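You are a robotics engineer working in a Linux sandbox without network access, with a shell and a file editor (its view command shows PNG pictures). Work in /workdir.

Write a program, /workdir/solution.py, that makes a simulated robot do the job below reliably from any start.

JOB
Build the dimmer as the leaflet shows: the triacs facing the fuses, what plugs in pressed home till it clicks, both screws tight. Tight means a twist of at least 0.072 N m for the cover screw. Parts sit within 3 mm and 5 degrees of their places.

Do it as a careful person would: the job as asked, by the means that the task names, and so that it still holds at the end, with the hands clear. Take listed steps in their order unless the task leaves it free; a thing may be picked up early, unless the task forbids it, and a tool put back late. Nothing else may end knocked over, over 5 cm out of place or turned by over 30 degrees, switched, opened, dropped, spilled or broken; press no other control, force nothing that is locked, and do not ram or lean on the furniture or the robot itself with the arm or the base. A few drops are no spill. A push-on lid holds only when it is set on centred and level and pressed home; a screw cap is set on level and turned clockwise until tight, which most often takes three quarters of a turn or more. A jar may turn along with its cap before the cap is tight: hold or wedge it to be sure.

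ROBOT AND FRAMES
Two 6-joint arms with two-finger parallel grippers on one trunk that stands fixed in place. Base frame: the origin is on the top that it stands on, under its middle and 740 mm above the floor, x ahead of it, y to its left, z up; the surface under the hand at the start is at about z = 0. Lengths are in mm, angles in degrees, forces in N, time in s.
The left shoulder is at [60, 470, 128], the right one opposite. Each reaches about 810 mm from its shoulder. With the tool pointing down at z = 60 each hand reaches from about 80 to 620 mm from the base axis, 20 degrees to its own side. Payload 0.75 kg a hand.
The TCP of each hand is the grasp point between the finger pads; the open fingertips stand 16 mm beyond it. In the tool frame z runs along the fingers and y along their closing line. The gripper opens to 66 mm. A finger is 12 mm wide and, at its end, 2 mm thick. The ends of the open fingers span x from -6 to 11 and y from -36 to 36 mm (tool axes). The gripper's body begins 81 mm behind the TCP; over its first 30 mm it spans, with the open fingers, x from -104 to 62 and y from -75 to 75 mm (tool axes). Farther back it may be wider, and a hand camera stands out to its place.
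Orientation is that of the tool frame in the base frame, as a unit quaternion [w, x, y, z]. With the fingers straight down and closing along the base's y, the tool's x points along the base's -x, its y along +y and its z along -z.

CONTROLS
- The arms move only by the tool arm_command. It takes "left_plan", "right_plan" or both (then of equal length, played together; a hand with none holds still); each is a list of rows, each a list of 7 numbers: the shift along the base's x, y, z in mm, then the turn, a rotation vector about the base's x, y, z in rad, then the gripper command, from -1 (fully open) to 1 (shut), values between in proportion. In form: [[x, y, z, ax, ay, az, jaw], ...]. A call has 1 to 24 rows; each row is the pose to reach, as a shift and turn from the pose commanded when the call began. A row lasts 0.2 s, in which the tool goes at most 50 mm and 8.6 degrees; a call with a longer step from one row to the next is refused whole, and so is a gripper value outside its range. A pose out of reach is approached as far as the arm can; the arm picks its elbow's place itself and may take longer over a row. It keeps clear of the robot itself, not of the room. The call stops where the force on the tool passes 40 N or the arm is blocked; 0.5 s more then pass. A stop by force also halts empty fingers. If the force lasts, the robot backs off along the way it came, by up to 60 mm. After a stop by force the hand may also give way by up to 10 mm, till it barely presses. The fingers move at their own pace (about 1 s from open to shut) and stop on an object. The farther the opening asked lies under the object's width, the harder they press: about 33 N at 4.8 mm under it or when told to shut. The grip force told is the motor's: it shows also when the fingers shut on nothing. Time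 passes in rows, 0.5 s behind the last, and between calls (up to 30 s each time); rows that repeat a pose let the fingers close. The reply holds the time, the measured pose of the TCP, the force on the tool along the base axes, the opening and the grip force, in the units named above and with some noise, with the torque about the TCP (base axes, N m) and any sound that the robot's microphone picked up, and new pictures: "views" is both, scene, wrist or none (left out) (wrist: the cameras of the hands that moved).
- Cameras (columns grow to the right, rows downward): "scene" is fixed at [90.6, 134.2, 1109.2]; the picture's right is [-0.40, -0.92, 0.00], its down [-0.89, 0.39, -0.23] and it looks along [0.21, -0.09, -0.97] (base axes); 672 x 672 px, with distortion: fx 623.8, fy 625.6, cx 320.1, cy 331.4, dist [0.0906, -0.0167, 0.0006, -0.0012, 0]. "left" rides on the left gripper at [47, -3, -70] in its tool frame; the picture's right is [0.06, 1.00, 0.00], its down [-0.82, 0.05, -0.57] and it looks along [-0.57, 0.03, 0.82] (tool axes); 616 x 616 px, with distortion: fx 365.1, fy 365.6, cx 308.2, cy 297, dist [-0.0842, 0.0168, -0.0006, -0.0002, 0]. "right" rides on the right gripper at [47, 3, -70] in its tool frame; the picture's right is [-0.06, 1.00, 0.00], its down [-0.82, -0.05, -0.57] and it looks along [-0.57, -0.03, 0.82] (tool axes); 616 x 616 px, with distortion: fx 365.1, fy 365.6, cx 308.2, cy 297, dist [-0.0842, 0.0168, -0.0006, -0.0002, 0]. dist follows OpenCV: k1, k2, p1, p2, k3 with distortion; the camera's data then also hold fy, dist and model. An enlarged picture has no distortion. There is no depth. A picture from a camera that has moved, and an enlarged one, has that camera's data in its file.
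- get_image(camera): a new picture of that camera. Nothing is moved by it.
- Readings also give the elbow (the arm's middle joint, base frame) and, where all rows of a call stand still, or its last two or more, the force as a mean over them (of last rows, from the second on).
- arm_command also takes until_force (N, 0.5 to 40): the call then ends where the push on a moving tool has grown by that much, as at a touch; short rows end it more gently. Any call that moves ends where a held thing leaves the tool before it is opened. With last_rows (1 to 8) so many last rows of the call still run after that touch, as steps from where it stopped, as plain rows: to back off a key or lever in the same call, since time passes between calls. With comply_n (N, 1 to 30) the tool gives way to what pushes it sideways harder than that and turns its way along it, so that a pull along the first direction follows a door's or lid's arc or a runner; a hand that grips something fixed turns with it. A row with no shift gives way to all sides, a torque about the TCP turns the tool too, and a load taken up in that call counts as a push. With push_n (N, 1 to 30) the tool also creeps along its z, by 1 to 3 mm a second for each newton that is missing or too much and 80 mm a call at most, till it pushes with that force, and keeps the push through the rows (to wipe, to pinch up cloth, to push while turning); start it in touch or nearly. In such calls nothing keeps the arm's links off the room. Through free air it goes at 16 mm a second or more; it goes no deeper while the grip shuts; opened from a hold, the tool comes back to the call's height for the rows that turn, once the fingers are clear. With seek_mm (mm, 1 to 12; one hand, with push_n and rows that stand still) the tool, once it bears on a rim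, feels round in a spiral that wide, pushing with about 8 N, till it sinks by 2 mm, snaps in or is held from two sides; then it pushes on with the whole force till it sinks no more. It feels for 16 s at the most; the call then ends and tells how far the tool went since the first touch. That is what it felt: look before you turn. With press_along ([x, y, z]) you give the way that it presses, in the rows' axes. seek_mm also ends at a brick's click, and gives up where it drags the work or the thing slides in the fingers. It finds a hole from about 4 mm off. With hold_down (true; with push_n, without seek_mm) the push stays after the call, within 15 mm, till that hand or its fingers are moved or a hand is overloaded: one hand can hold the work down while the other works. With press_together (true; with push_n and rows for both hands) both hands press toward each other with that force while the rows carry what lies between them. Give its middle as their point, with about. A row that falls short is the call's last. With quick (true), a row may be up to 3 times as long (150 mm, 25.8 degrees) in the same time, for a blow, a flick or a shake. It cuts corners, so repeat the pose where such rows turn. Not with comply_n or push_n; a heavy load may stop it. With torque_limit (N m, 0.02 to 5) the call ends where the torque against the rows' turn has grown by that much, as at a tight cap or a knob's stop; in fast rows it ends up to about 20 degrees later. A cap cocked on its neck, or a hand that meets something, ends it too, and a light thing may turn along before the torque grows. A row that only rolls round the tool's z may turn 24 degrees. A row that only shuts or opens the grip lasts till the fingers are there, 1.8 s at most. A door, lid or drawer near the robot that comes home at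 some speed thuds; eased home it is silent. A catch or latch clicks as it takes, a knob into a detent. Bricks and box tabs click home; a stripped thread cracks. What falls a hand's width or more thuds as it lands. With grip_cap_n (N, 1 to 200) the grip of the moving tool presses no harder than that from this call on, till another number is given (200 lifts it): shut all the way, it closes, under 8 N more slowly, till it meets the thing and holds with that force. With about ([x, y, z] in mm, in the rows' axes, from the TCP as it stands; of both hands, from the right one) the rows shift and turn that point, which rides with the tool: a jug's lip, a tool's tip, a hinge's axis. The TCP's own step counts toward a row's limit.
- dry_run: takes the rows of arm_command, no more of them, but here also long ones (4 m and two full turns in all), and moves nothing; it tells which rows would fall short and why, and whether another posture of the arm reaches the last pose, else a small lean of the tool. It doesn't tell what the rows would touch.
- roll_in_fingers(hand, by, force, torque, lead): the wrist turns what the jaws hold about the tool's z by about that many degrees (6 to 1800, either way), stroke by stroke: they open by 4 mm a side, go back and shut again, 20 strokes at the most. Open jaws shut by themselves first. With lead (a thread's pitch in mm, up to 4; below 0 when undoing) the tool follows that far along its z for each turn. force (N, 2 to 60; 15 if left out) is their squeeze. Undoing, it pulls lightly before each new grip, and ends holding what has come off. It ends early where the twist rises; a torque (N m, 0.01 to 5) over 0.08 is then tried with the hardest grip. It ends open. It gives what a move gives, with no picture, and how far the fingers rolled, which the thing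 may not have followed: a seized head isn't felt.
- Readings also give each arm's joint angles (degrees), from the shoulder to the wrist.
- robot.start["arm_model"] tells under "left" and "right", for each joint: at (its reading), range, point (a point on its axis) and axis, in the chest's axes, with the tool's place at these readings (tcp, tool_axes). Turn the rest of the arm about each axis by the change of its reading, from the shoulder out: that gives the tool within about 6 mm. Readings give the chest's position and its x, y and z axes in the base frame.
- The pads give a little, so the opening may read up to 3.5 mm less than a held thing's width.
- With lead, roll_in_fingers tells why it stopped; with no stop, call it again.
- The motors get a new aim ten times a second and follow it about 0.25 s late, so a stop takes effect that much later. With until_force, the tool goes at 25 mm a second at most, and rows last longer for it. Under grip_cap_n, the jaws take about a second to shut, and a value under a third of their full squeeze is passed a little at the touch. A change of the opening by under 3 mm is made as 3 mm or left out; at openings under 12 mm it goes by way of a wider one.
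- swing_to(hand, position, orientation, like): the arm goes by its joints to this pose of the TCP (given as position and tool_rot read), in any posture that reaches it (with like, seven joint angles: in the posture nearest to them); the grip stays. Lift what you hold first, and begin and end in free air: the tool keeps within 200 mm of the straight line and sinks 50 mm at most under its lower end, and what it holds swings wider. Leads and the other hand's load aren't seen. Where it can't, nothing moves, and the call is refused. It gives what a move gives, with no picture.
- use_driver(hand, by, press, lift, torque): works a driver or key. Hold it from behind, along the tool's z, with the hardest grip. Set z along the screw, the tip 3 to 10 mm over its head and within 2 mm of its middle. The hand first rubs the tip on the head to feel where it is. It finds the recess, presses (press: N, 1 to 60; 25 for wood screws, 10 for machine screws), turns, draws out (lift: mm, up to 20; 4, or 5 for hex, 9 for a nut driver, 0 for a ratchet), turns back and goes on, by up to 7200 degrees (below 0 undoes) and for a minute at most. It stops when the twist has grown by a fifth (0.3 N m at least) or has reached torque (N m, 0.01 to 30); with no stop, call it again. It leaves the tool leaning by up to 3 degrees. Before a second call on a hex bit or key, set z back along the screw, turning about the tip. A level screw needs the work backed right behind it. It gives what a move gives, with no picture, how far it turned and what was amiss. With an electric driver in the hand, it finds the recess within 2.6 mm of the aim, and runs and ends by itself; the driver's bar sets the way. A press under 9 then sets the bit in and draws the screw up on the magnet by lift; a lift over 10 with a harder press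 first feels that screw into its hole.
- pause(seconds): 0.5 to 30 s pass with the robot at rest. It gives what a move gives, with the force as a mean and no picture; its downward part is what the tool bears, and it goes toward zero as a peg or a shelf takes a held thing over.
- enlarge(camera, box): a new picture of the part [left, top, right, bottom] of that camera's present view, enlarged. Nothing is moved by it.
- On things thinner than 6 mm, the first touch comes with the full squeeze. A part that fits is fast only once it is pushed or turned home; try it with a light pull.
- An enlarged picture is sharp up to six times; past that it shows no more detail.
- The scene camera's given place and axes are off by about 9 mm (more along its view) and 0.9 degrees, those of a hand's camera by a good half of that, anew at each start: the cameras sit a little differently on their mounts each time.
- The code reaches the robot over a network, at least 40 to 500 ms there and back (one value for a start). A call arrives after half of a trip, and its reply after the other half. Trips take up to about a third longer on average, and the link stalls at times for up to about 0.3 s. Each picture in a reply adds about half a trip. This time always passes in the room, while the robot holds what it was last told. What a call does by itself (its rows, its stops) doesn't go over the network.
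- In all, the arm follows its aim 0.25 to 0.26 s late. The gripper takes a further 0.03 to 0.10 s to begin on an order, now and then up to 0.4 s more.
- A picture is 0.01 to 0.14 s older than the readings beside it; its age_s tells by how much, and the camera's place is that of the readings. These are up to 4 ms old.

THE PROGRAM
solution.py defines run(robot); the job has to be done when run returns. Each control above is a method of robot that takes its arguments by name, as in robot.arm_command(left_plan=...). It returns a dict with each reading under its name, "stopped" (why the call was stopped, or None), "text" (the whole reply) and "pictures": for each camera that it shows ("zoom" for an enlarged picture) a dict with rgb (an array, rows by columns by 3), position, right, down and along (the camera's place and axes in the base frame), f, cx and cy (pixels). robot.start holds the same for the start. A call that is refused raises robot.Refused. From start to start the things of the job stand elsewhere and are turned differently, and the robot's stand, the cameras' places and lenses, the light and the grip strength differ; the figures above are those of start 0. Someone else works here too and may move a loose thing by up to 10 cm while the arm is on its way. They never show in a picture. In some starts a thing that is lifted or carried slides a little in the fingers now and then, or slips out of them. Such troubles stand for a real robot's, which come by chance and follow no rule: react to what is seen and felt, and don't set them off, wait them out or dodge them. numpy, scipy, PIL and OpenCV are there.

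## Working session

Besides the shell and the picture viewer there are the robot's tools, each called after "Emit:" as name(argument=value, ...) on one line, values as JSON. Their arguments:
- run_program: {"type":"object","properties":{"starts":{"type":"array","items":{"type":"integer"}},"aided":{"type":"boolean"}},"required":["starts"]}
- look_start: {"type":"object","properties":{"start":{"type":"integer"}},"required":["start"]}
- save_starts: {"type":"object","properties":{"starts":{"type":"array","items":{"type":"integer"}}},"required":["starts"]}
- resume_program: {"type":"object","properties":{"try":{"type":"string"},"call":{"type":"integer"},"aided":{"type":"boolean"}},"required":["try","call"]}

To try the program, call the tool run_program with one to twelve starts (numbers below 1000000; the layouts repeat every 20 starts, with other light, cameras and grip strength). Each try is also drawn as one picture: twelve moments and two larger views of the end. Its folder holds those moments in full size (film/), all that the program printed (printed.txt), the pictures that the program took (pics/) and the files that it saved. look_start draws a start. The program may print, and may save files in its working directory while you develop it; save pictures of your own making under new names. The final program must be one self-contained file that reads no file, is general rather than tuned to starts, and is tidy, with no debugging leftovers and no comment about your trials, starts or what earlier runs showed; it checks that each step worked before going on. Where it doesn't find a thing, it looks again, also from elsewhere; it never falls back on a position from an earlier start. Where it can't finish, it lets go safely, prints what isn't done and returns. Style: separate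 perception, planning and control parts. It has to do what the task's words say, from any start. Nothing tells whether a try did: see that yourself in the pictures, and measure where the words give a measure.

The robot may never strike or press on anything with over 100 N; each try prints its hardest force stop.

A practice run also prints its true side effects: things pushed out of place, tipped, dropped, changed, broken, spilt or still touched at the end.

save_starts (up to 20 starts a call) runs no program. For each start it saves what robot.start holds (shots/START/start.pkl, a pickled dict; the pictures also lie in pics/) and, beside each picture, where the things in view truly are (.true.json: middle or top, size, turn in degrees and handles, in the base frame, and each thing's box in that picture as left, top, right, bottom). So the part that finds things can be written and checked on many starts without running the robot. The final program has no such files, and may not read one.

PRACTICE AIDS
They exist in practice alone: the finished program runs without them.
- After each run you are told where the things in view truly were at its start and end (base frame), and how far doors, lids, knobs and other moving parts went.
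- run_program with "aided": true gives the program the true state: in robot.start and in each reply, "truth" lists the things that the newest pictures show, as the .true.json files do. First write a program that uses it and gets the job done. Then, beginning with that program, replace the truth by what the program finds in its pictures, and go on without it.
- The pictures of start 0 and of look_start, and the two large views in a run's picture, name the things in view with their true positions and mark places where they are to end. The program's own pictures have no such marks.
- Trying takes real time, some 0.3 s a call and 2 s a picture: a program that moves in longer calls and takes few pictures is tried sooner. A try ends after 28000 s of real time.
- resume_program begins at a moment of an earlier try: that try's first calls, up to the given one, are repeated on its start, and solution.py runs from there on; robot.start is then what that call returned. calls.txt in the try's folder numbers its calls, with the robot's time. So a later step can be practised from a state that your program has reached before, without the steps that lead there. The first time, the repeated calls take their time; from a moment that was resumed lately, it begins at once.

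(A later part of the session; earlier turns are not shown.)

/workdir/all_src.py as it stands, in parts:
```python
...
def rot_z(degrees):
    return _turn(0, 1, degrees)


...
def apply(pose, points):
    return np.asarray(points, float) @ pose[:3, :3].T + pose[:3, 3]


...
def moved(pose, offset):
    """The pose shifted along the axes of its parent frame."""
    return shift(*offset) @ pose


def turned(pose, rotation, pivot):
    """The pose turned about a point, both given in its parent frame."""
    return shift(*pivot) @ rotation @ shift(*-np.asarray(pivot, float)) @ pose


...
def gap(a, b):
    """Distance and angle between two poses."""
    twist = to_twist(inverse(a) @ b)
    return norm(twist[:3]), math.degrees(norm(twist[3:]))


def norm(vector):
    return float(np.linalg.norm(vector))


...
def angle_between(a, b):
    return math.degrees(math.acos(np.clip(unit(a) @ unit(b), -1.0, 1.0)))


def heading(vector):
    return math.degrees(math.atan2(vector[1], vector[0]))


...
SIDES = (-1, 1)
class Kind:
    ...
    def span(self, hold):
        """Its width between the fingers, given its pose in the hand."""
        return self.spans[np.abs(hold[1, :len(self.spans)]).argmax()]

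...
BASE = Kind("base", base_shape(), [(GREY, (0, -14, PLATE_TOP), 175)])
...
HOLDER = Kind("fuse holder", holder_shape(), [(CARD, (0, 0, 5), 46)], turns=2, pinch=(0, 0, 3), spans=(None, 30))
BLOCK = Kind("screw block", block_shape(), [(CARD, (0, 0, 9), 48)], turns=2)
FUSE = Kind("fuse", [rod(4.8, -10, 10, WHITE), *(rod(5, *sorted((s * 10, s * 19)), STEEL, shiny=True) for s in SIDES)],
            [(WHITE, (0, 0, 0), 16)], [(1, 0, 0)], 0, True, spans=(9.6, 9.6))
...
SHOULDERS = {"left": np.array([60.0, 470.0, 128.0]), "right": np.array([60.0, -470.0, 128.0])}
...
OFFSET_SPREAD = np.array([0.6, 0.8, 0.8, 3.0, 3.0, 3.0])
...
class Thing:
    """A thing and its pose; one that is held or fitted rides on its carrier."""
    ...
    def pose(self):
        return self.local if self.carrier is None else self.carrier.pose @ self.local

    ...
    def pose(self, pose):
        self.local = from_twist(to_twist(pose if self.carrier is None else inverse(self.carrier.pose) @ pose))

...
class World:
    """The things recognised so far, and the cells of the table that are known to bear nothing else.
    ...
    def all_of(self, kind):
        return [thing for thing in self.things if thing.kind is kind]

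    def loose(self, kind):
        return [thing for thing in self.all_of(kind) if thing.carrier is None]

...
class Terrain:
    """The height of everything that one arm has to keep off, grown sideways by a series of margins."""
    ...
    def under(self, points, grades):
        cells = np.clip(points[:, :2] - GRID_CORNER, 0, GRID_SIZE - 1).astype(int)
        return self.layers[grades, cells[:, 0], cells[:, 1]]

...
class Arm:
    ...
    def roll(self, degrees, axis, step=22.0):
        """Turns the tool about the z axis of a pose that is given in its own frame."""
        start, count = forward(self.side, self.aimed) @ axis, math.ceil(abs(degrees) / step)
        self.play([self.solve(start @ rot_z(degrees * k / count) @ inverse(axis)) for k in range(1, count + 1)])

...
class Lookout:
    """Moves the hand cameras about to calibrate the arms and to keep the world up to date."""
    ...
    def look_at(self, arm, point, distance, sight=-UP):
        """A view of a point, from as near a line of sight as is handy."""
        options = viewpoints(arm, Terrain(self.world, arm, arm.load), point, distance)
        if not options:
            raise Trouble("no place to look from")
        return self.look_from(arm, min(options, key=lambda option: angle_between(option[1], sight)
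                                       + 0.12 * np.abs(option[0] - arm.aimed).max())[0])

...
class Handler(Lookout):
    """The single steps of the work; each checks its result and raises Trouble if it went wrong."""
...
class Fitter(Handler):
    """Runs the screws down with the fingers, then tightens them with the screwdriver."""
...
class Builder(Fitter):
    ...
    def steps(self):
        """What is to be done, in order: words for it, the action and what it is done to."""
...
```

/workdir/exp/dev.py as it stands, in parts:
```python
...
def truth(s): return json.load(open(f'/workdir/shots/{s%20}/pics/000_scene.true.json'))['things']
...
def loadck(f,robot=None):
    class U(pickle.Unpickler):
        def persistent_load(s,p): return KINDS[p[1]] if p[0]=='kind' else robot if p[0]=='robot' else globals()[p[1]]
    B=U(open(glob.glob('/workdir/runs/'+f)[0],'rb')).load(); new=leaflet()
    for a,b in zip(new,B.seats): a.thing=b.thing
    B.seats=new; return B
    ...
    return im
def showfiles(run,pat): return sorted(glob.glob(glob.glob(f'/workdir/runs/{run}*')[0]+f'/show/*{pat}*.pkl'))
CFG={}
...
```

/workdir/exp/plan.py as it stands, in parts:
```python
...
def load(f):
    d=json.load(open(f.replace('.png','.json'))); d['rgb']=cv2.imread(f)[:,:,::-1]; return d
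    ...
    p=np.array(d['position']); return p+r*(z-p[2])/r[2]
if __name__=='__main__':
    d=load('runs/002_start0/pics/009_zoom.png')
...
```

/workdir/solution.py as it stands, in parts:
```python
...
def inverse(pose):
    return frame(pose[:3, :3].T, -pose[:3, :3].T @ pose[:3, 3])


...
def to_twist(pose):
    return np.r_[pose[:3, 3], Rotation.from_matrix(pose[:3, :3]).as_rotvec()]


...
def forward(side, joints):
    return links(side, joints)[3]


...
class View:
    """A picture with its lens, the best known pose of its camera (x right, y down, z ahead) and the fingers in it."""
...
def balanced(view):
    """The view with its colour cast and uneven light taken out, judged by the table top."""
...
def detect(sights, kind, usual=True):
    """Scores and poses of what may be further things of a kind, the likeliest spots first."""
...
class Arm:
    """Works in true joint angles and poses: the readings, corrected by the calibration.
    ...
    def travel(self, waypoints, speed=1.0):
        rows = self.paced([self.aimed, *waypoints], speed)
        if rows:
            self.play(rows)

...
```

View /tmp/a.png

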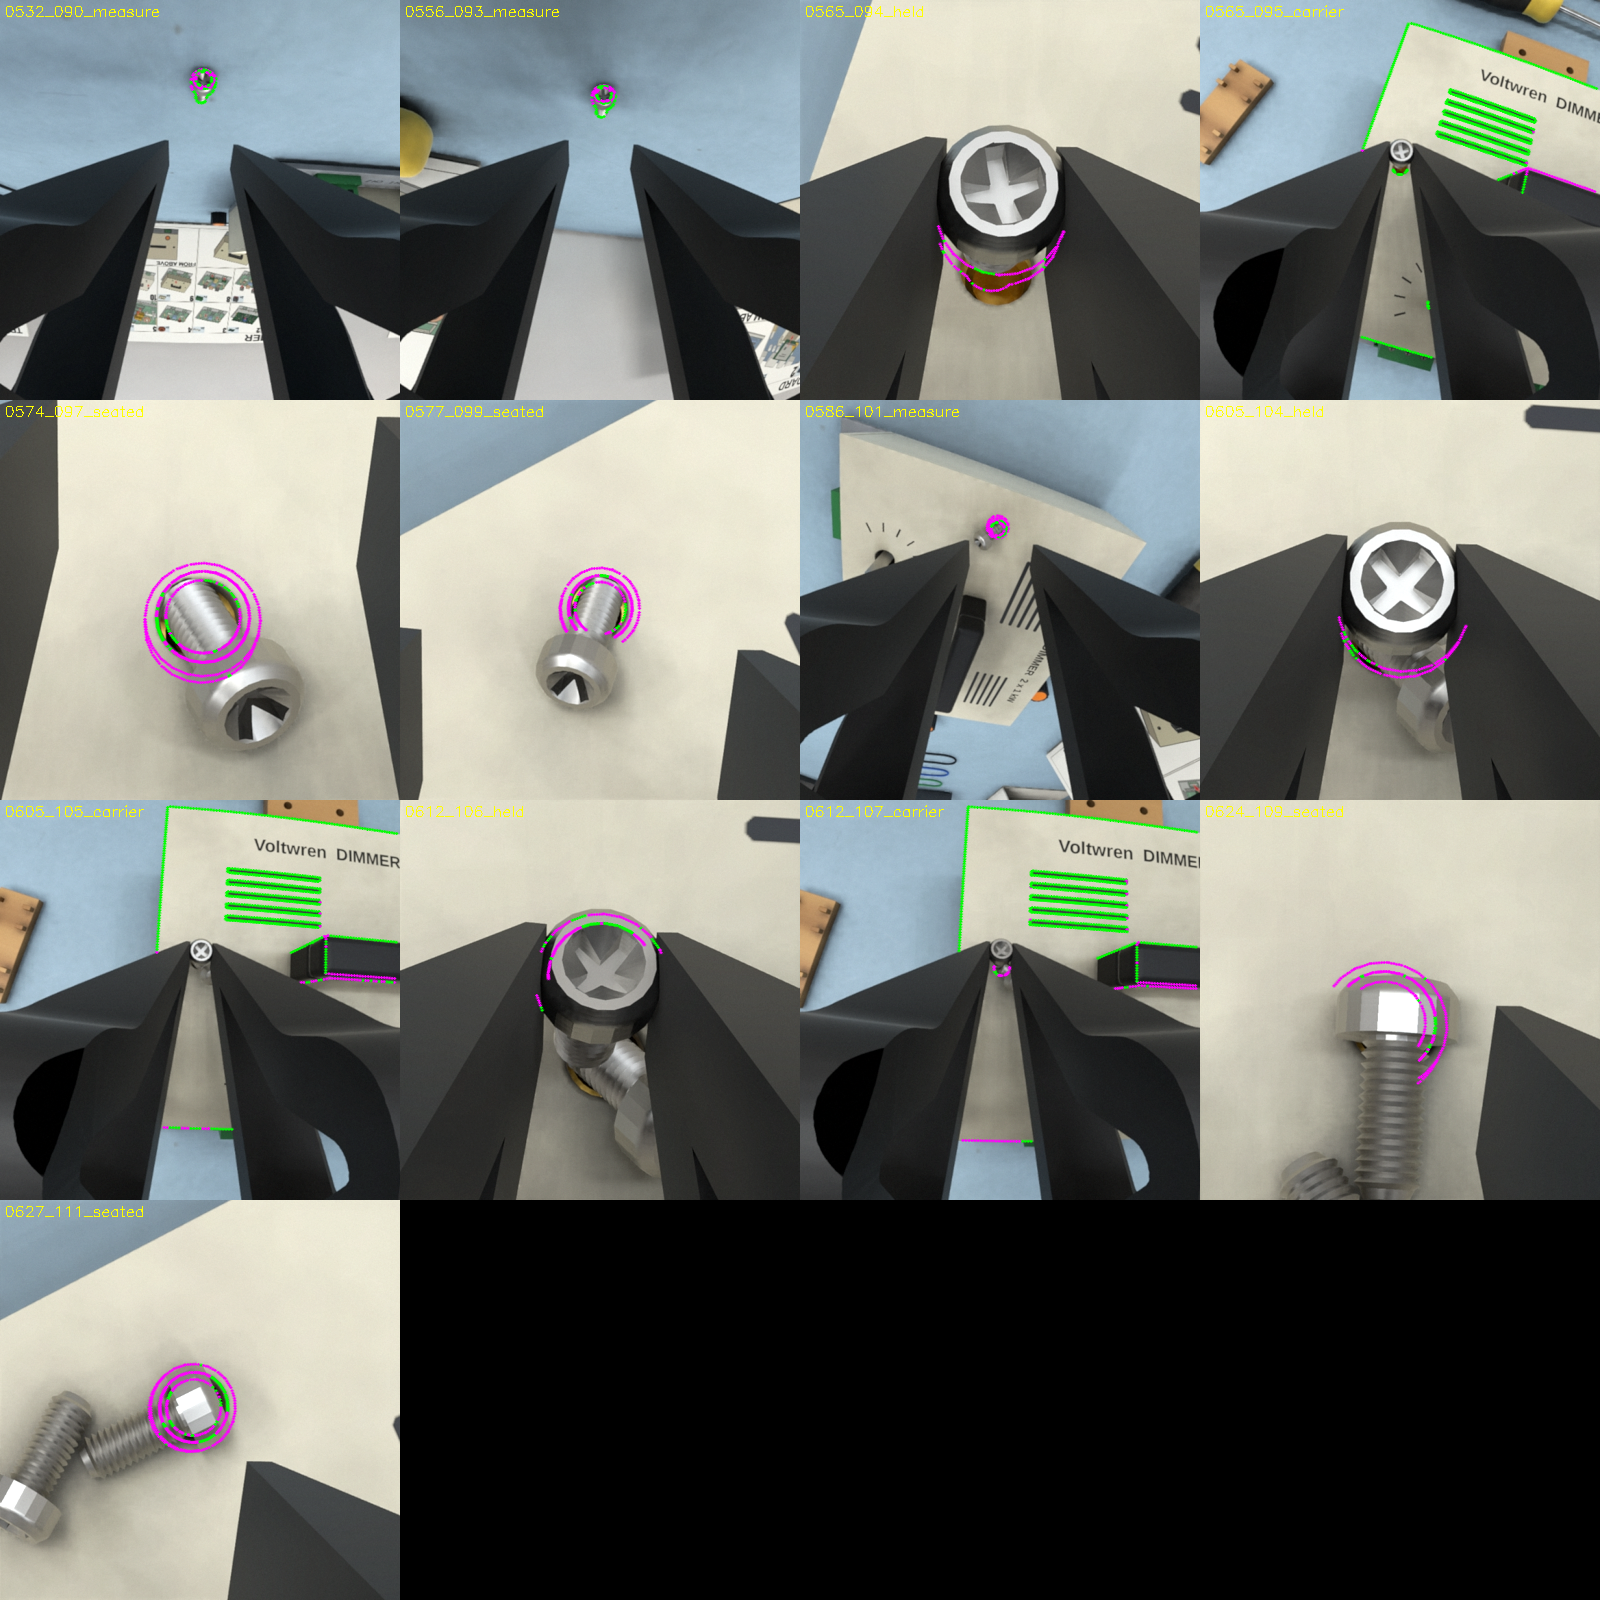

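View /workdir/runs/050_start104/film.png

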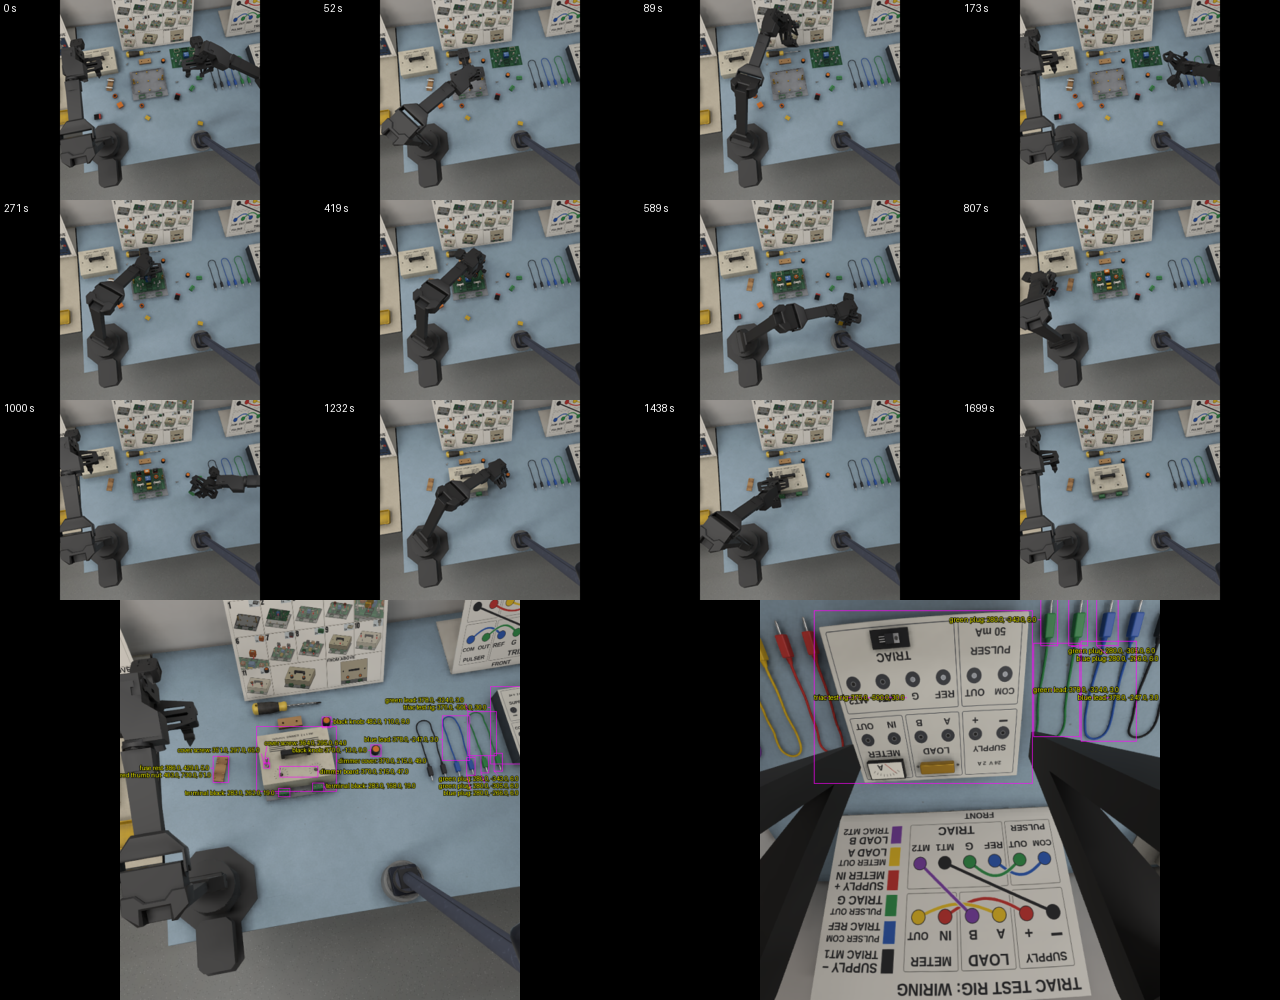

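```bash
cd /workdir; for s in 102 105 107; do echo == $s; ./lg 050_start$s "lowered|pressed|twist |unwind" | grep -B7 -m2 "no free way" | cut -c1-170; done; ./lg 050_start102 "lowered|pressed|twist |unwind" | grep -A25 "STEP 19" | head -40; sed -n '530,540p' runs/050_start104/calls.txt | cut -c1-200
```

```text
== 102
[0|0] STEP 0 find the parts
[49|104] CHECKPOINT 49
[49|104] STEP 1 fit the board
[49|104] MOVE right board [480. -57.85 -0.] cost 33 lean 20 20 [420. -40. 0.]
[58|149] TROUBLE 1 fit the board no free way
[68|172] carrier base 0.69 365 [0.23 -0.19 0.19 -0.16 0.02 -0.16]
[68|172] MOVE right board [479.55 -58.82 -0.] cost 32 lean 10 10 [420. -40. 0.]
[76|198] TROUBLE 1 fit the board no free way
== 105
[0|0] STEP 0 find the parts
[45|93] CHECKPOINT 45
[45|93] STEP 1 fit the board
[45|93] MOVE right board [481. -56.45 -0.] cost 22 lean 20 20 [220. 0. 0.]
[54|138] TROUBLE 1 fit the board no free way
== 107
[699|1550] held screwdriver 0.84 217 [-0.08 -0.01 0.14 -0. 0.02 1.02] 31.0
[699|1550] carrier cover 0.97 458 [0.33 -2.6 -0.32 -0.19 -0.17 -0.07]
[702|1559] driver in [9.12 -5.02 185.16] [1.56 0.71 -1.76] [0.1 -1. 16.] [-37.66 -3.18 90.07 1.17 92.65 -100.02]
[713|1569] twisted True [-1.8 0.12 -2.88] [-0.4 -0.5 6.7] [-0.03, -0.24, 0.34] [-36.44 -2.43 89.43 -0.48 91.37 -13.69]
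[716|1573] out [-4.9 3.5 -4.7] [-0.06, -0.18, 0.05]
[716|1573] CHECKPOINT 716
[716|1573] STEP 19 tighten the screw
[716|1573] TROUBLE 19 tighten the screw no free way
[817|1836] STEP 19 tighten the screw
[817|1836] TROUBLE 19 tighten the screw no free way
[821|1849] swivelled [0.71 -1.01 5.91] [-1.4 1.2 5.9] 30.9
[828|1865] carrier cover 0.99 890 [-0.22 0.59 0.01 -0.11 0.18 0.03]
[831|1875] measure screwdriver 0.54 112 0.79 [-0.63 0.01 -0.71] [3.61 -0.12 0.41]
[834|1883] at grasp [-2.2 -0.3 -0.95 0.12 -0.12 0.47] [1. 0.6 4.6]
[835|1884] gripped 32.6 32 33.1
[840|1902] swivelled [1.91 -1.69 3.1] [0.4 -2. 5.] 31.1
[842|1905] held screwdriver 0.87 230 [2.77 -0.19 -0.79 -1.66 -0.78 2.24] 31.1
[846|1919] held screwdriver 0.81 214 [-0.08 -0.01 -0.07 0.03 -0. 0.25] 31.1
[846|1919] carrier cover 0.81 173 [0.18 1.56 0.01 -0.03 -0.01 -0.23]
[850|1930] driver in [2. 4.7 186.32] [-0.48 1.01 -2.18] [5.7 -7.8 12.] [-50.55 28.59 44.97 0.56 104.94 -100.01]
[853|1934] twisted True [-1.09 0.86 -2.98] [1.6 -2.7 3.1] [0.22, 0.1, 0.38] [-49.76 27.86 46.37 -0.83 103.91 -78.44]
[855|1936] out [-8.4 10.4 -7.7] [-0.17, -0.14, 0.05]
[855|1936] CHECKPOINT 855
[855|1936] STEP 20 put the screwdriver back
[855|1936] TROUBLE 20 put the screwdriver back no free way
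[856|1938] TROUBLE in recover no free way
[856|1938] TROUBLE 20 put the screwdriver back no free way
[857|1939] TROUBLE in recover no free way
[857|1939] TROUBLE 20 put the screwdriver back no free way
[858|1941] TROUBLE in recover no free way
[858|1941] TROUBLE 20 put the screwdriver back no free way
[859|1942] TROUBLE in recover no free way
[859|1942] TROUBLE 20 put the screwdriver back no free way
[860|1944] TROUBLE in recover no free way
530 1259.5 s arm_command
531 1264.0 s arm_command
532 1264.9 s arm_command
533 1267.8 s arm_command
534 1269.2 s arm_command
535 1270.5 s arm_command
536 1272.6 s arm_command
537 1274.1 s arm_command
538 1276.6 s arm_command
539 1282.3 s arm_command
540 1285.8 s arm_command
```

```bash
cd /workdir; cat > /tmp/t.py <<'E'
from dev import *
s=pickle.load(open('/workdir/shots/0/start.pkl','rb'))
for j in s['arm_model']['left']['joints'] if 'joints' in s['arm_model']['left'] else s['arm_model']['left'].items(): print(j)
print(s['text'][-900:])
for n in range(20):
    t={x['name']:x for x in truth(n)}
    b=[x for x in truth(n) if 'chassis' in x['name'] or 'base' in x['name']]
    print(n,[(x['name'],x['centre'],x['yaw']) for x in b])
E
./py /tmp/t.py; grep -rh "joints allow" runs/0[0-3]*/printed.txt runs/0[0-3]*/log.txt 2>/dev/null | head -3
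```

```text
('at', [10.78, -7.49, 0.0, 90.97, 0.07, 97.28, 10.68])
('range', [[-175.0, 175.0], [-104.0, 70.0], [0.0, 0.0], [2.0, 178.0], [-175.0, 175.0], [-105.0, 126.0], [-175.0, 175.0]])
('point', [[60.0, 470.0, -48.0], [60.0, 470.0, 0.0], [60.0, 470.0, 0.0], [79.6, 466.3, 305.2], [274.8, 429.1, 328.0], [372.4, 410.5, 339.3], [371.0, 410.6, 234.6]])
('axis', [[0.0, 0.0, -1.0], [0.1871, 0.9823, 0.0], [0.0, 0.0, 0.0], [0.1871, 0.9823, 0.0], [-0.976, 0.1859, -0.1137], [0.1872, 0.9823, -0.0013], [0.0132, -0.0012, 0.9999]])
('slides', [False, False, False, False, False, False, False])
('tcp', [369.8, 410.7, 139.6])
('tool_axes', [[-0.9999, 0.0012, 0.0124], [0.0012, 1.0, 0.0012], [-0.0124, 0.0012, -0.9999]])
clock: 0.0
left_position: [369.8, 410.7, 267.7]
left_tool_rot: [-0.006, 0.001, 1.0, 0.001]
left_wrist_force: [0.0, 0.0, 0.4]
left_moment: [0.0, -0.02, -0.01]
left_opening: 66.0
left_grasp_force: 0.0
left_joint angles: [10.8, -7.5, 0.0, 91.0, 0.1, 97.3, 10.7]
left_elbow: [79.9, 466.2, 432.9]
right_position: [395.4, -469.1, 203.2]
right_tool_rot: [-0.007, -0.002, 1.0, 0.001]
right_wrist_force: [-0.1, 0.4, -0.2]
right_moment: [-0.02, 0.0, 0.02]
right_opening: 66.0
right_grasp_force: 0.0
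right_joint angles: [0.1, -3.7, 0.0, 99.2, 0.1, 85.4, -0.2]
right_elbow: [100.0, -470.1, 431.1]
chest position: [-0.0, 0.0, 128.1]
chest axes: [[1.0, 0.0, 0.0], [0.0, 1.0, 0.0], [0.0, 0.0, 1.0]]
0 []
1 []
2 []
3 []
4 []
5 []
6 []
7 []
8 []
9 []
10 []
11 []
12 []
13 []
14 []
15 []
16 []
17 []
18 []
19 []
left joints allow a turn about the tool's z of: [180.0, -160.0]
dict_keys(['stopped', 'text', 'clock', 'left_position', 'left_tool_rot', 'left_wrist_force', 'left_mean force', 'left_moment', 'left_opening', 'left_grasp_force', 'left_joint angles', 'left_elbow', 'right_position', 'right_tool_rot', 'right_wrist_force', 'right_mean force', 'right_moment', 'right_opening', 'right_grasp_force', 'right_joint angles', 'right_elbow', "left joints allow a turn about the tool's z of", 'chest position', 'chest axes', 'truth', 'pictures'])
left joints allow a turn about the tool's z of: [100.0, -250.0]
```

```bash
cd /workdir; cat > /tmp/t.py <<'E'
from dev import *
print(sorted(set(x['name'] for n in range(20) for x in truth(n))))
for n in range(20):
    o=[]
    for x in truth(n):
        if any(k in x['name'] for k in('dimmer','driver')): o.append('%s %s %s'%(x['name'][-6:],x.get('centre') or x.get('middle') or x.get('top'),x.get('yaw',x.get('turn'))))
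    print(n,o)
E
./py /tmp/t.py; grep -rn "dry_run" exp/*.py | head
```

```text
['black knob', 'cartridge fuse', 'cover screw', 'dimmer board', 'dimmer cover', 'orange relay', 'ring choke', 'terminal block', 'triac module', 'yellow capacitor']
0 [' board [445.0, -14.0, 31.0] 86.0', ' cover [462.0, 466.0, 41.0] -88.0']
1 [' board [496.0, -35.0, 31.0] -100.0', ' cover [471.0, 459.0, 41.0] -93.0']
2 [' board [476.0, -68.0, 31.0] -104.0', ' cover [495.0, 397.0, 41.0] -90.0']
3 [' board [433.0, 9.0, 31.0] -180.0', ' cover [495.0, 447.0, 41.0] -90.0']
4 [' board [490.0, -27.0, 31.0] -92.0', ' cover [518.0, 476.0, 41.0] -88.0']
5 [' board [489.0, -50.0, 31.0] -89.0', ' cover [501.0, 437.0, 41.0] -89.0']
6 [' board [476.0, -38.0, 31.0] -2.0', ' cover [491.0, 442.0, 41.0] -93.0']
7 [' board [378.0, -62.0, 31.0] 141.0', ' cover [447.0, 412.0, 41.0] -93.0']
8 [' board [490.0, -33.0, 31.0] -80.0', ' cover [495.0, 462.0, 41.0] -97.0']
9 [' board [465.0, -19.0, 31.0] -70.0', ' cover [487.0, 443.0, 41.0] -93.0']
10 [' board [452.0, -46.0, 31.0] -86.0', ' cover [491.0, 445.0, 41.0] -94.0']
11 [' board [456.0, -66.0, 31.0] -86.0', ' cover [445.0, 397.0, 41.0] -90.0']
12 [' board [436.0, 6.0, 31.0] -11.0', ' cover [491.0, 453.0, 41.0] -88.0']
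13 [' board [490.0, -3.0, 31.0] -98.0', ' cover [495.0, 459.0, 41.0] -90.0']
14 [' board [468.0, -46.0, 31.0] -88.0', ' cover [449.0, 515.0, 41.0] 99.0']
15 [' board [454.0, -123.0, 31.0] -2.0', ' cover [422.0, 416.0, 41.0] -178.0']
16 [' board [443.0, -63.0, 31.0] -97.0', ' cover [426.0, 455.0, 41.0] 5.0']
17 [' board [421.0, -96.0, 31.0] -93.0', ' cover [445.0, 397.0, 41.0] -90.0']
18 [' board [503.0, -1.0, 31.0] -88.0', ' cover [469.0, 456.0, 41.0] -71.0']
19 [' board [438.0, -37.0, 31.0] -178.0', ' cover [445.0, 397.0, 41.0] -90.0']
exp/e1.py:5:    r=robot.dry_run(left_plan=[[0,-200,-100,0,0,0,-1],[900,0,0,0,0,0,-1]]); print(r)
exp/e10.py:13:        try: t=robot.dry_run(left_plan=plan)['text']
exp/e9.py:9:    print(robot.dry_run(left_plan=[[0,-200,-200,0,0,0,-1]]))
```

```bash
cd /workdir; cat exp/e10.py | head -40; grep -l . runs/01[0-9]*/printed.txt | head -20; cat > /tmp/t.py <<'E'
from dev import *
import re
for r in sorted(glob.glob('/workdir/runs/0[3-5]*')):
    ck=sorted(glob.glob(r+'/ck_*.pkl'),key=lambda f:int(f.split('ck_')[1][:-4]))
    if not ck: continue
    try: B=loadck(ck[0].split('runs/')[1])
    except Exception as e: continue
    b=B.world.all_of(BASE)[0].pose
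    print(r[-12:],b[:2,3],round(heading(b[:3,0]),1), [round(norm(apply(b,(s*80,0,0))[:2]-SHOULDERS['left'][:2])) for s in SIDES], B.left.offsets)
E
./py /tmp/t.py | sort -t_ -k2 -u | head -40
```

```text
def run(robot):
    import pickle,re
    a=Arm(robot,'left'); out=[]
    rng=np.random.default_rng(1)
    a.travel([a.solve(shift(60,470,120)@rot_z(-20)@shift(300)@rot_y(180))])
    for k in range(420):
        if k%140==0: op=(66,40,14)[k//140]; a.grip(op)
        az=rng.uniform(-45,10); roll=rng.choice([rng.uniform(-40,40),rng.uniform(-150,150)]); lr=rng.uniform(0,60); lt=rng.normal(0,15); z=rng.choice([18,18,18,rng.uniform(20,160)])
        if k%140<12: az,lt,z=-20,0,18; roll=(0,90,150)[k%140%3]; lr=(0,20,40,60)[k%140//3]
        rs=np.arange(230,20,-10.); P=[shift(60,470,z)@rot_z(az)@shift(r)@rot_x(lt)@rot_y(lr)@rot_z(roll)@rot_y(180) for r in rs]
        P=[shift(60,470,120)@rot_z(az)@shift(300)@rot_x(lt/2)@rot_y(lr/2)@rot_z(roll/2)@rot_y(180),moved(P[0],(0,0,30))]+P
        plan=[[*map(float,p[:3,3]-a.aim[:3,3]),*map(float,to_twist(p@inverse(a.aim))[3:]),a.jaw] for p in P]
        try: t=robot.dry_run(left_plan=plan)['text']
        except Exception as e: t='REF '+str(e)
        out.append((op,az,roll,lr,lt,z,t))
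    pickle.dump(out,open('dry.pkl','wb'))
runs/010_start20/printed.txt
runs/010_start40/printed.txt
runs/012_start1/printed.txt
runs/012_start12/printed.txt
runs/012_start13/printed.txt
runs/012_start14/printed.txt
runs/012_start18/printed.txt
runs/012_start2/printed.txt
runs/012_start3/printed.txt
runs/012_start8/printed.txt
runs/016_start20/printed.txt
runs/018_start0/printed.txt
runs/018_start1/printed.txt
s/046_start0 [360.49 209.46] -90.3 [351, 454] [ 0.05  0.13 -0.17 -1.84  2.06 -1.32]
s/045_start0 [360.61 209.92] -90.2 [351, 454] [ 0.05  0.13 -0.17 -1.84  2.06 -1.32]
s/048_start0 [360.8  209.11] -90.4 [351, 454] [ 0.05  0.13 -0.17 -1.84  2.06 -1.32]
s/049_start0 [360.88 209.13] -90.4 [351, 454] [ 0.05  0.13 -0.17 -1.84  2.06 -1.32]
s/030_start0 [360.89 210.14] -90.4 [351, 454] [ 0.05  0.13 -0.17 -1.84  2.06 -1.32]
s/047_start0 [361.15 209.57] -90.3 [351, 454] [ 0.05  0.13 -0.17 -1.84  2.06 -1.32]
s/043_start1 [368.12 211.66] -90.4 [356, 457] [ 0.22 -0.01 -0.23 -1.97  0.24  1.97]
/043_start10 [372.72 216.32] -89.6 [357, 458] [ 0.15  0.25  0.06  0.25 -0.67  2.96]
050_start101 [367.8  210.76] -90.4 [357, 458] [ 0.25  0.21 -0.42 -2.02  0.32  1.93]
050_start102 [369.74 172.2 ] -89.3 [378, 489] [-0.14  0.4  -0.23  3.81  1.79  0.72]
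050_start103 [373.77 213.75] -90.2 [360, 460] [ 0.16  0.18 -0.09 -0.68 -1.3  -1.71]
050_start104 [370.62 210.61] -90.4 [359, 460] [ 0.12  0.19 -0.41 -2.   -0.27 -2.3 ]
050_start105 [366.07 208.58] -90.8 [357, 458] [ 0.11  0.1  -0.16 -2.71  0.01 -1.7 ]
050_start106 [362.76 206.9 ] -91.2 [355, 456] [ 0.09 -0.05  0.07 -3.57  0.41  1.51]
050_start107 [340.06 174.38] -89.3 [353, 469] [-0.27  0.58 -0.34  5.23 -3.78 -3.15]
050_start108 [371.69 214.08] -90.5 [359, 458] [ 0.11  0.02  0.15 -1.01 -1.19 -4.39]
050_start109 [379.25 225.08] -89.0 [358, 456] [-0.05  0.3   0.09  4.57 -1.53 -0.47]
050_start110 [370.84 214.65] -90.2 [357, 457] [-0.02  0.13  0.1   0.22 -0.61  3.56]
s/043_start4 [370.57 210.69] -90.6 [359, 459] [ 0.21  0.2  -0.45 -1.98 -0.26 -1.95]
s/043_start7 [338.85 173.94] -89.1 [352, 469] [-0.3   0.42 -0.21  5.18 -3.8  -3.33]
```

```bash
cd /workdir; cat > exp/x_reach.py <<'E'
def run(robot):
    a=Arm(robot,'left')
    f=open('log.txt','w')
    for sh in (10,25,40):
        rows=[np.array([-40,sh,e,0,min(180-sh-e+11.2-11.2,118),0.]) for e in (70,60,50,46,43,40,37,34,30,25,20,15)]
        P=[forward('left',r) for r in rows]
        plan=[[*map(float,p[:3,3]-a.aim[:3,3]),*map(float,to_twist(p@inverse(a.aim))[3:]),a.jaw] for p in P]
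        print(sh,robot.dry_run(left_plan=plan)['text'][:900],file=f,flush=True)
    a.travel([np.array([-40,20,70,0,90,0.])])
    for e in (55,48,44,40,36,32,28):
        try: a.travel([np.array([-40,20+(70-e)/2,e,0,90+(70-e)/2,0.])])
        except Trouble as t: print('T',t,file=f)
        print(e,a.reply['left_joint angles'],a.reply['text'].split('\n')[0][:200],file=f,flush=True)
E
./build exp/x_reach.py; sed -i '1i P=lambda *a:None' solution.py; cat > /tmp/t.py <<'E'
from dev import *
for n in range(20):
    s=pickle.load(open(f'/workdir/shots/{n}/start.pkl','rb'))
    v=balanced(View(s['pictures']['scene']))
    b=max([(0,np.eye(4)),*detect([(v,[])],BASE)],key=lambda p:p[0])
    print(n,round(b[0],2),b[1][:2,3],round(heading(b[1][:3,0])),[round(norm(apply(b[1],(s*80,0,0))[:2]-SHOULDERS['left'][:2])) for s in SIDES])
E
./py /tmp/t.py
```

```text
0 0.79 [353.87 213.  ] -90 [343, 448]
1 0.59 [393.62 233.34] -88 [367, 462]
2 0.76 [378.7  161.09] -90 [393, 503]
3 0.78 [366.77 203.51] -90 [359, 463]
4 0.84 [380.03 226.13] -89 [359, 456]
5 0.65 [371.06 196.6 ] 89 [470, 367]
6 0.78 [367.33 228.25] -90 [348, 445]
7 0.71 [296.49 170.87] -90 [323, 447]
8 0.75 [372.42 215.62] -90 [358, 458]
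9 0.87 [382.51 211.27] -89 [367, 469]
10 0.84 [378.57 229.7 ] -88 [355, 453]
11 0.86 [327.08 139.13] -90 [366, 490]
12 0.82 [386.15 219.68] -90 [368, 464]
13 0.79 [389.66 207.48] -91 [378, 475]
14 0 [0. 0.] 0 [490, 470]
15 0.78 [306.27 177.15] -90 [326, 447]
16 0.79 [313.62 154.01] -90 [346, 470]
17 0.84 [311.09 175.51] -89 [329, 452]
18 0.76 [382.14 215.68] -91 [367, 464]
19 0.85 [338.72 154.2 ] -90 [365, 484]
```

Emit:
run_program(starts=[0])

```text
start 0: the program ran to its end; ended at 12 s after 11 calls; force stops 0; side effects: none; picture: runs/051_start0/film.png
truly, at the start (base frame, mm): dimmer board middle [445.0, -14.0, 31.0], turned 86.0 degrees; ring choke middle [222.0, 264.0, 7.0], turned -60.0 degrees; ring choke middle [210.0, 330.0, 7.0], turned -109.0 degrees; dimmer cover middle [462.0, 466.0, 41.0], turned -88.0 degrees; cartridge fuse middle [310.0, 454.0, 11.0], turned -84.0 degrees; triac module middle [217.0, 506.0, 9.0], turned -43.0 degrees; yellow capacitor middle [203.0, 120.0, 6.0], turned 137.0 degrees; terminal block middle [150.0, 230.0, 7.0], turned 82.0 degrees; black knob middle [282.0, -33.0, 9.0], turned 52.0 degrees; cover screw middle [398.0, 347.0, 3.0], turned 127.0 degrees; cartridge fuse middle [354.0, 459.0, 11.0], turned -84.0 degrees; triac module middle [329.0, 383.0, 9.0], turned -122.0 degrees; yellow capacitor middle [495.0, 327.0, 6.0], turned -44.0 degrees; terminal block middle [126.0, 61.0, 7.0], turned -120.0 degrees; black knob middle [299.0, 58.0, 9.0], turned -83.0 degrees; cover screw middle [484.0, 275.0, 3.0], turned 21.0 degrees
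truly, at the end (base frame, mm): dimmer board middle [445.0, -14.0, 31.0], turned 86.0 degrees; ring choke middle [222.0, 264.0, 7.0], turned -60.0 degrees; ring choke middle [210.0, 330.0, 7.0], turned -109.0 degrees; dimmer cover middle [462.0, 466.0, 41.0], turned -88.0 degrees; cartridge fuse middle [310.0, 454.0, 11.0], turned -84.0 degrees; triac module middle [217.0, 506.0, 9.0], turned -43.0 degrees; yellow capacitor middle [203.0, 120.0, 6.0], turned 137.0 degrees; terminal block middle [150.0, 230.0, 7.0], turned 82.0 degrees; black knob middle [282.0, -33.0, 9.0], turned 52.0 degrees; cover screw middle [398.0, 347.0, 3.0], turned 127.0 degrees; cartridge fuse middle [354.0, 459.0, 11.0], turned -84.0 degrees; triac module middle [329.0, 383.0, 9.0], turned -122.0 degrees; yellow capacitor middle [495.0, 327.0, 6.0], turned -44.0 degrees; terminal block middle [126.0, 61.0, 7.0], turned -120.0 degrees; black knob middle [299.0, 58.0, 9.0], turned -83.0 degrees; cover screw middle [484.0, 275.0, 3.0], turned 21.0 degrees
```

```bash
cd /workdir; cat runs/051_start0/log.txt | cut -c1-700
```

```text
10 left hand would fall short: row 11, 12 (row 11: joint 5 at its end (1 is at the shoulder); short by 13.0 mm and 2.0 degrees; no clear posture reaches the last pose from here; it does with the tool turned by [-10.0, -11.0, 0.0] degrees about the base axes)
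25 left hand would fall short: row 12 (row 12: the arm is stretched; short by 23.0 mm and 5.0 degrees; no clear posture reaches the last pose from here; it does with the tool turned by [-10.0, -11.0, 0.0] degrees about the base axes)
40 left hand would fall short: row 12 (row 12: the arm is stretched; short by 14.0 mm and 2.0 degrees; no clear posture reaches the last pose from here; it does with the tool turned by [-10.0, -11.0, 0.0] degrees about the base axes)
55 [40.0, 27.4, 0.0, 55.7, 0.1, 97.6, 0.3] clock: 4.6
48 [40.0, 30.9, 0.0, 48.7, 0.1, 101.2, 0.3] clock: 5.8
44 [40.0, 33.6, 0.0, 43.6, 0.1, 103.6, 0.3] clock: 7.1
40 [40.0, 35.6, 0.0, 39.6, 0.1, 105.6, 0.3] clock: 8.3
36 [39.9, 38.0, 0.0, 34.7, 0.1, 108.0, 0.3] clock: 9.6
32 [39.9, 40.0, 0.0, 30.6, 0.1, 110.1, 0.3] clock: 10.8
28 [39.9, 41.6, 0.0, 27.4, 0.1, 111.6, 0.2] clock: 12.1
```

```bash
cd /workdir; cat exp/t_plan.py; ls /tmp/world*; nproc; free -g | head -2
```

```text
from dev import *
import time
for n in map(int,sys.argv[1:]):
    L=fake(n); W=loadworld(n,L.world); L.right.travel([PARKED]); L.left.travel([PARKED+(10,0,0,0,0,0)]); print('== layout',n)
    for seat in leaflet():
        carrier=W.all_of(seat.carrier)[0]; goal=carrier.pose@seat.pose
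        loose=[t for t in W.all_of(seat.kind) if t.carrier is None]
        if not loose: print('missing',seat.kind.name); continue
        th=loose[0]; out=[]; p0=th.pose[:2,3].round()
        for k in range(4):
            t=time.time()
            try: m=Planner(W,(L.left,L.right),th).next_move(seat,goal)
            except Trouble as e: out.append('FAIL %.0fs'%(time.time()-t)); break
            a,b=th.pose@inverse(m.hold),m.target@inverse(m.hold)
            out.append('%s c%.0f lean %.0f>%.0f %s %.1fs'%(m.arm.side[0],m.cost,lean_of(a),lean_of(b),'seat' if m.final else m.target[:2,3].round(),time.time()-t))
            th.pose=m.target
            if m.final: break
        th.pose=goal; th.ride(carrier); print('%-9s'%seat.kind.name[:9],p0,' | '.join(out))
/tmp/world0.pkl
/tmp/world1.pkl
/tmp/world12.pkl
/tmp/world14.pkl
/tmp/world17.pkl
/tmp/world9.pkl
2
               total        used        free      shared  buff/cache   available
Mem:               3           0           3           0           0           3
```

```bash
cd /workdir; cat > exp/t_dry.py <<'E'
# kinematic dry run of the whole job from a survey checkpoint:  t_dry.py SEEDS run...
from dev import *
import dev,time,traceback
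def first_ck(run):
    ck=sorted(glob.glob(glob.glob(f'/workdir/runs/{run}')[0]+'/ck_*.pkl'),key=lambda f:int(f.split('ck_')[1][:-4]))
    return ck[0].split('runs/')[1]
rng=np.random.default_rng(0)
def play(a,rows,**k):
    prev=a.aim
    for r in rows:
        p=forward(a.side,r-a.offsets); d,an=gap(prev,p); z=angle_between(prev[:3,2],p[:3,2])
        if d>50 or (an>8.6 and not(z<0.5 and an<24)): print('   LONG ROW',round(d),round(an,1),round(z,1),traceback.extract_stack()[-2].name)
        q=r-a.offsets
        if (q<(-175,-104,20,-175,-105,-175)).any() or (q>(175,70,178,175,126,175)).any(): print('   LIMIT',q,traceback.extract_stack()[-2].name)
        prev=p
    a.aim=a.read=p; a.rows=getattr(a,'rows',0)+len(rows)
    a.opening=max(a.wanted_opening,getattr(a,'stop',0))
    a.reply={'left_moment':[0,0,0.0],'left_grasp_force':0,'right_grasp_force':0}
Arm.play=play; Arm.look=lambda a:None; Arm.twist=lambda a,d,ax,t:(a.roll(d/2,ax,4.0),True)[1]; Arm.heard_click=lambda a:True
def measure(s,v,t): return t.pose
Handler.measure=measure; Handler.measure_load=lambda *a:None; Handler.measure_carrier=lambda s,v,c,*a:c.pose
Handler.tell_twins=lambda *a:True; Handler.check_seated=lambda *a:None
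dev.balanced=lambda v:v; World.take_stock=lambda *a,**k:None
def calibrate(s,arm,thing,count):
    arm.calibration.sightings=[0]*3; arm.calibration.offsets=rng.normal(0,1,6)*OFFSET_SPREAD*0.7; s.look_at(arm,thing.pose[:3,3],320)
Lookout.calibrate=calibrate
_take=Handler.take
def take(s,thing,move):
    move.arm.stop=thing.kind.span(move.hold)-1; return _take(s,thing,move)
Handler.take=take
_rd=Fitter.run_down
def rd(s,screw): s.left.stop=8; _rd(s,screw); s.left.stop=0
Fitter.run_down=rd
_route=dev.route; FAILS=[]
def route_(arm,terrain,probe,start,goal):
    t=time.time()
    try: r=_route(arm,terrain,probe,start,goal)
    except Trouble:
        print('   NO WAY',arm.side,arm.load and arm.load.kind.name,[f.name for f in traceback.extract_stack()[-5:-2]],start,goal,forward(arm.side,start)[:3,3],forward(arm.side,goal)[:3,3])
        return [goal]
    if time.time()-t>2: print('   slow route %.1f'%(time.time()-t))
    return r
dev.route=route_
def shake(B):
    W=B.world
    for th in rng.permutation(np.array(W.things,object)):
        if th.kind in (BASE,HOLDER,BLOCK,FUSE) or rng.random()<0.4: continue
        T=Terrain(W,B.left,th)
        for k in range(30):
            p=moved(turned(th.pose,rot_z(rng.uniform(-1,1)*(20 if th.kind.radius>50 else 180)),th.pose[:3,3]),(*rng.uniform(-70,70,2),0))
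            if T.under(apply(p,th.kind.skin),3).max()<0.5: th.pose=p; break
def dry(run,seed):
    global rng
    rng=np.random.default_rng(seed); B=loadck(first_ck(run))
    if seed: shake(B)
    n=[0]; _ch=B.choose
    def choose(*a):
        r=_ch(*a); n[0]+=1
        if VERB: print('  ',r[2].arm.side,r[1].kind.name,r[1].pose[:2,3].round(),round(r[2].cost),r[2].final or r[2].target[:2,3].round())
        return r
    B.choose=choose; t=time.time()
    for i,(w,act,*args) in enumerate(B.steps()):
        if i==0: continue
        B.world.tried.clear()
        try: act(*args)
        except Trouble as e:
            print('  ',i,w,'TROUBLE',e,B.handled and B.handled.pose[:3,3])
            if args and args[0].thing is None:
                seat=args[0]; th=(B.world.loose(seat.kind) or [Thing(seat.kind,np.eye(4))])[0]
                if B.left.load: th=B.left.load
                if th not in B.world.things: B.world.things.append(th)
                th.carrier=B.world.all_of(seat.carrier)[0]; th.local=seat.pose; seat.thing=th; B.left.load=None
    print(run,seed,'moves',n[0],'rows',B.left.rows,getattr(B.right,'rows',0),'%.0fs'%(time.time()-t),flush=True)
VERB='v' in sys.argv
if __name__=='__main__':
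    for run in sys.argv[2:]:
        for seed in map(int,sys.argv[1].split(',')) if run!='v' else (): dry(run,seed)
E
(./py exp/t_dry.py 0 050_start10{1,2,3,4,5} > /tmp/d1.txt 2>&1 &); ./py exp/t_dry.py 0 050_start1{06,07,08,09,10} > /tmp/d2.txt 2>&1; sleep 20; cat /tmp/d1.txt /tmp/d2.txt | cut -c1-260
```

```text
   NO WAY left capacitor ['fill', 'set_down', 'hover'] [-89.43  44.08  55.65   0.    78.76  -8.32] [-79.5   23.19  95.16   0.    61.66 150.5 ] [ 65.5  -82.38  51.74] [139.61  40.46  38.2 ]
   18 tighten the screw TROUBLE no way to take the screwdriver [367.2  130.76  60.  ]
   19 tighten the screw TROUBLE no way to take the screwdriver [367.2  130.76  60.  ]
Traceback (most recent call last):
  File "/workdir/exp/t_dry.py", line 77, in <module>
    for seed in map(int,sys.argv[1].split(',')) if run!='v' else (): dry(run,seed)
                                                                     ~~~^^^^^^^^^^
  File "/workdir/exp/t_dry.py", line 65, in dry
    try: act(*args)
         ~~~^^^^^^^
  File "/workdir/all_src.py", line 2208, in return_driver
    self.world.take_stock(self.views_of([self.driver_home[:2, 3]]))
                                         ~~~~~~~~~~~~~~~~^^^^^^^
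TypeError: 'NoneType' object is not subscriptable
050_start106 0 moves 28 rows 4451 166 38s
   NO WAY left screwdriver ['screw_tight', 'tighten', 'hover'] [-37.69   0.19  83.92   0.    96.42  -0.  ] [-53.19  27.55  40.16   0.28 112.33 -99.89] [342.6  251.65 258.85] [341.72  95.07 280.51]
050_start107 0 moves 28 rows 4580 0 28s
   8 fit the relay TROUBLE there is no way to take the relay [184.25 518.01  10.  ]
050_start108 0 moves 27 rows 4379 160 32s
050_start109 0 moves 28 rows 4518 0 23s
050_start110 0 moves 29 rows 4565 212 29s
```

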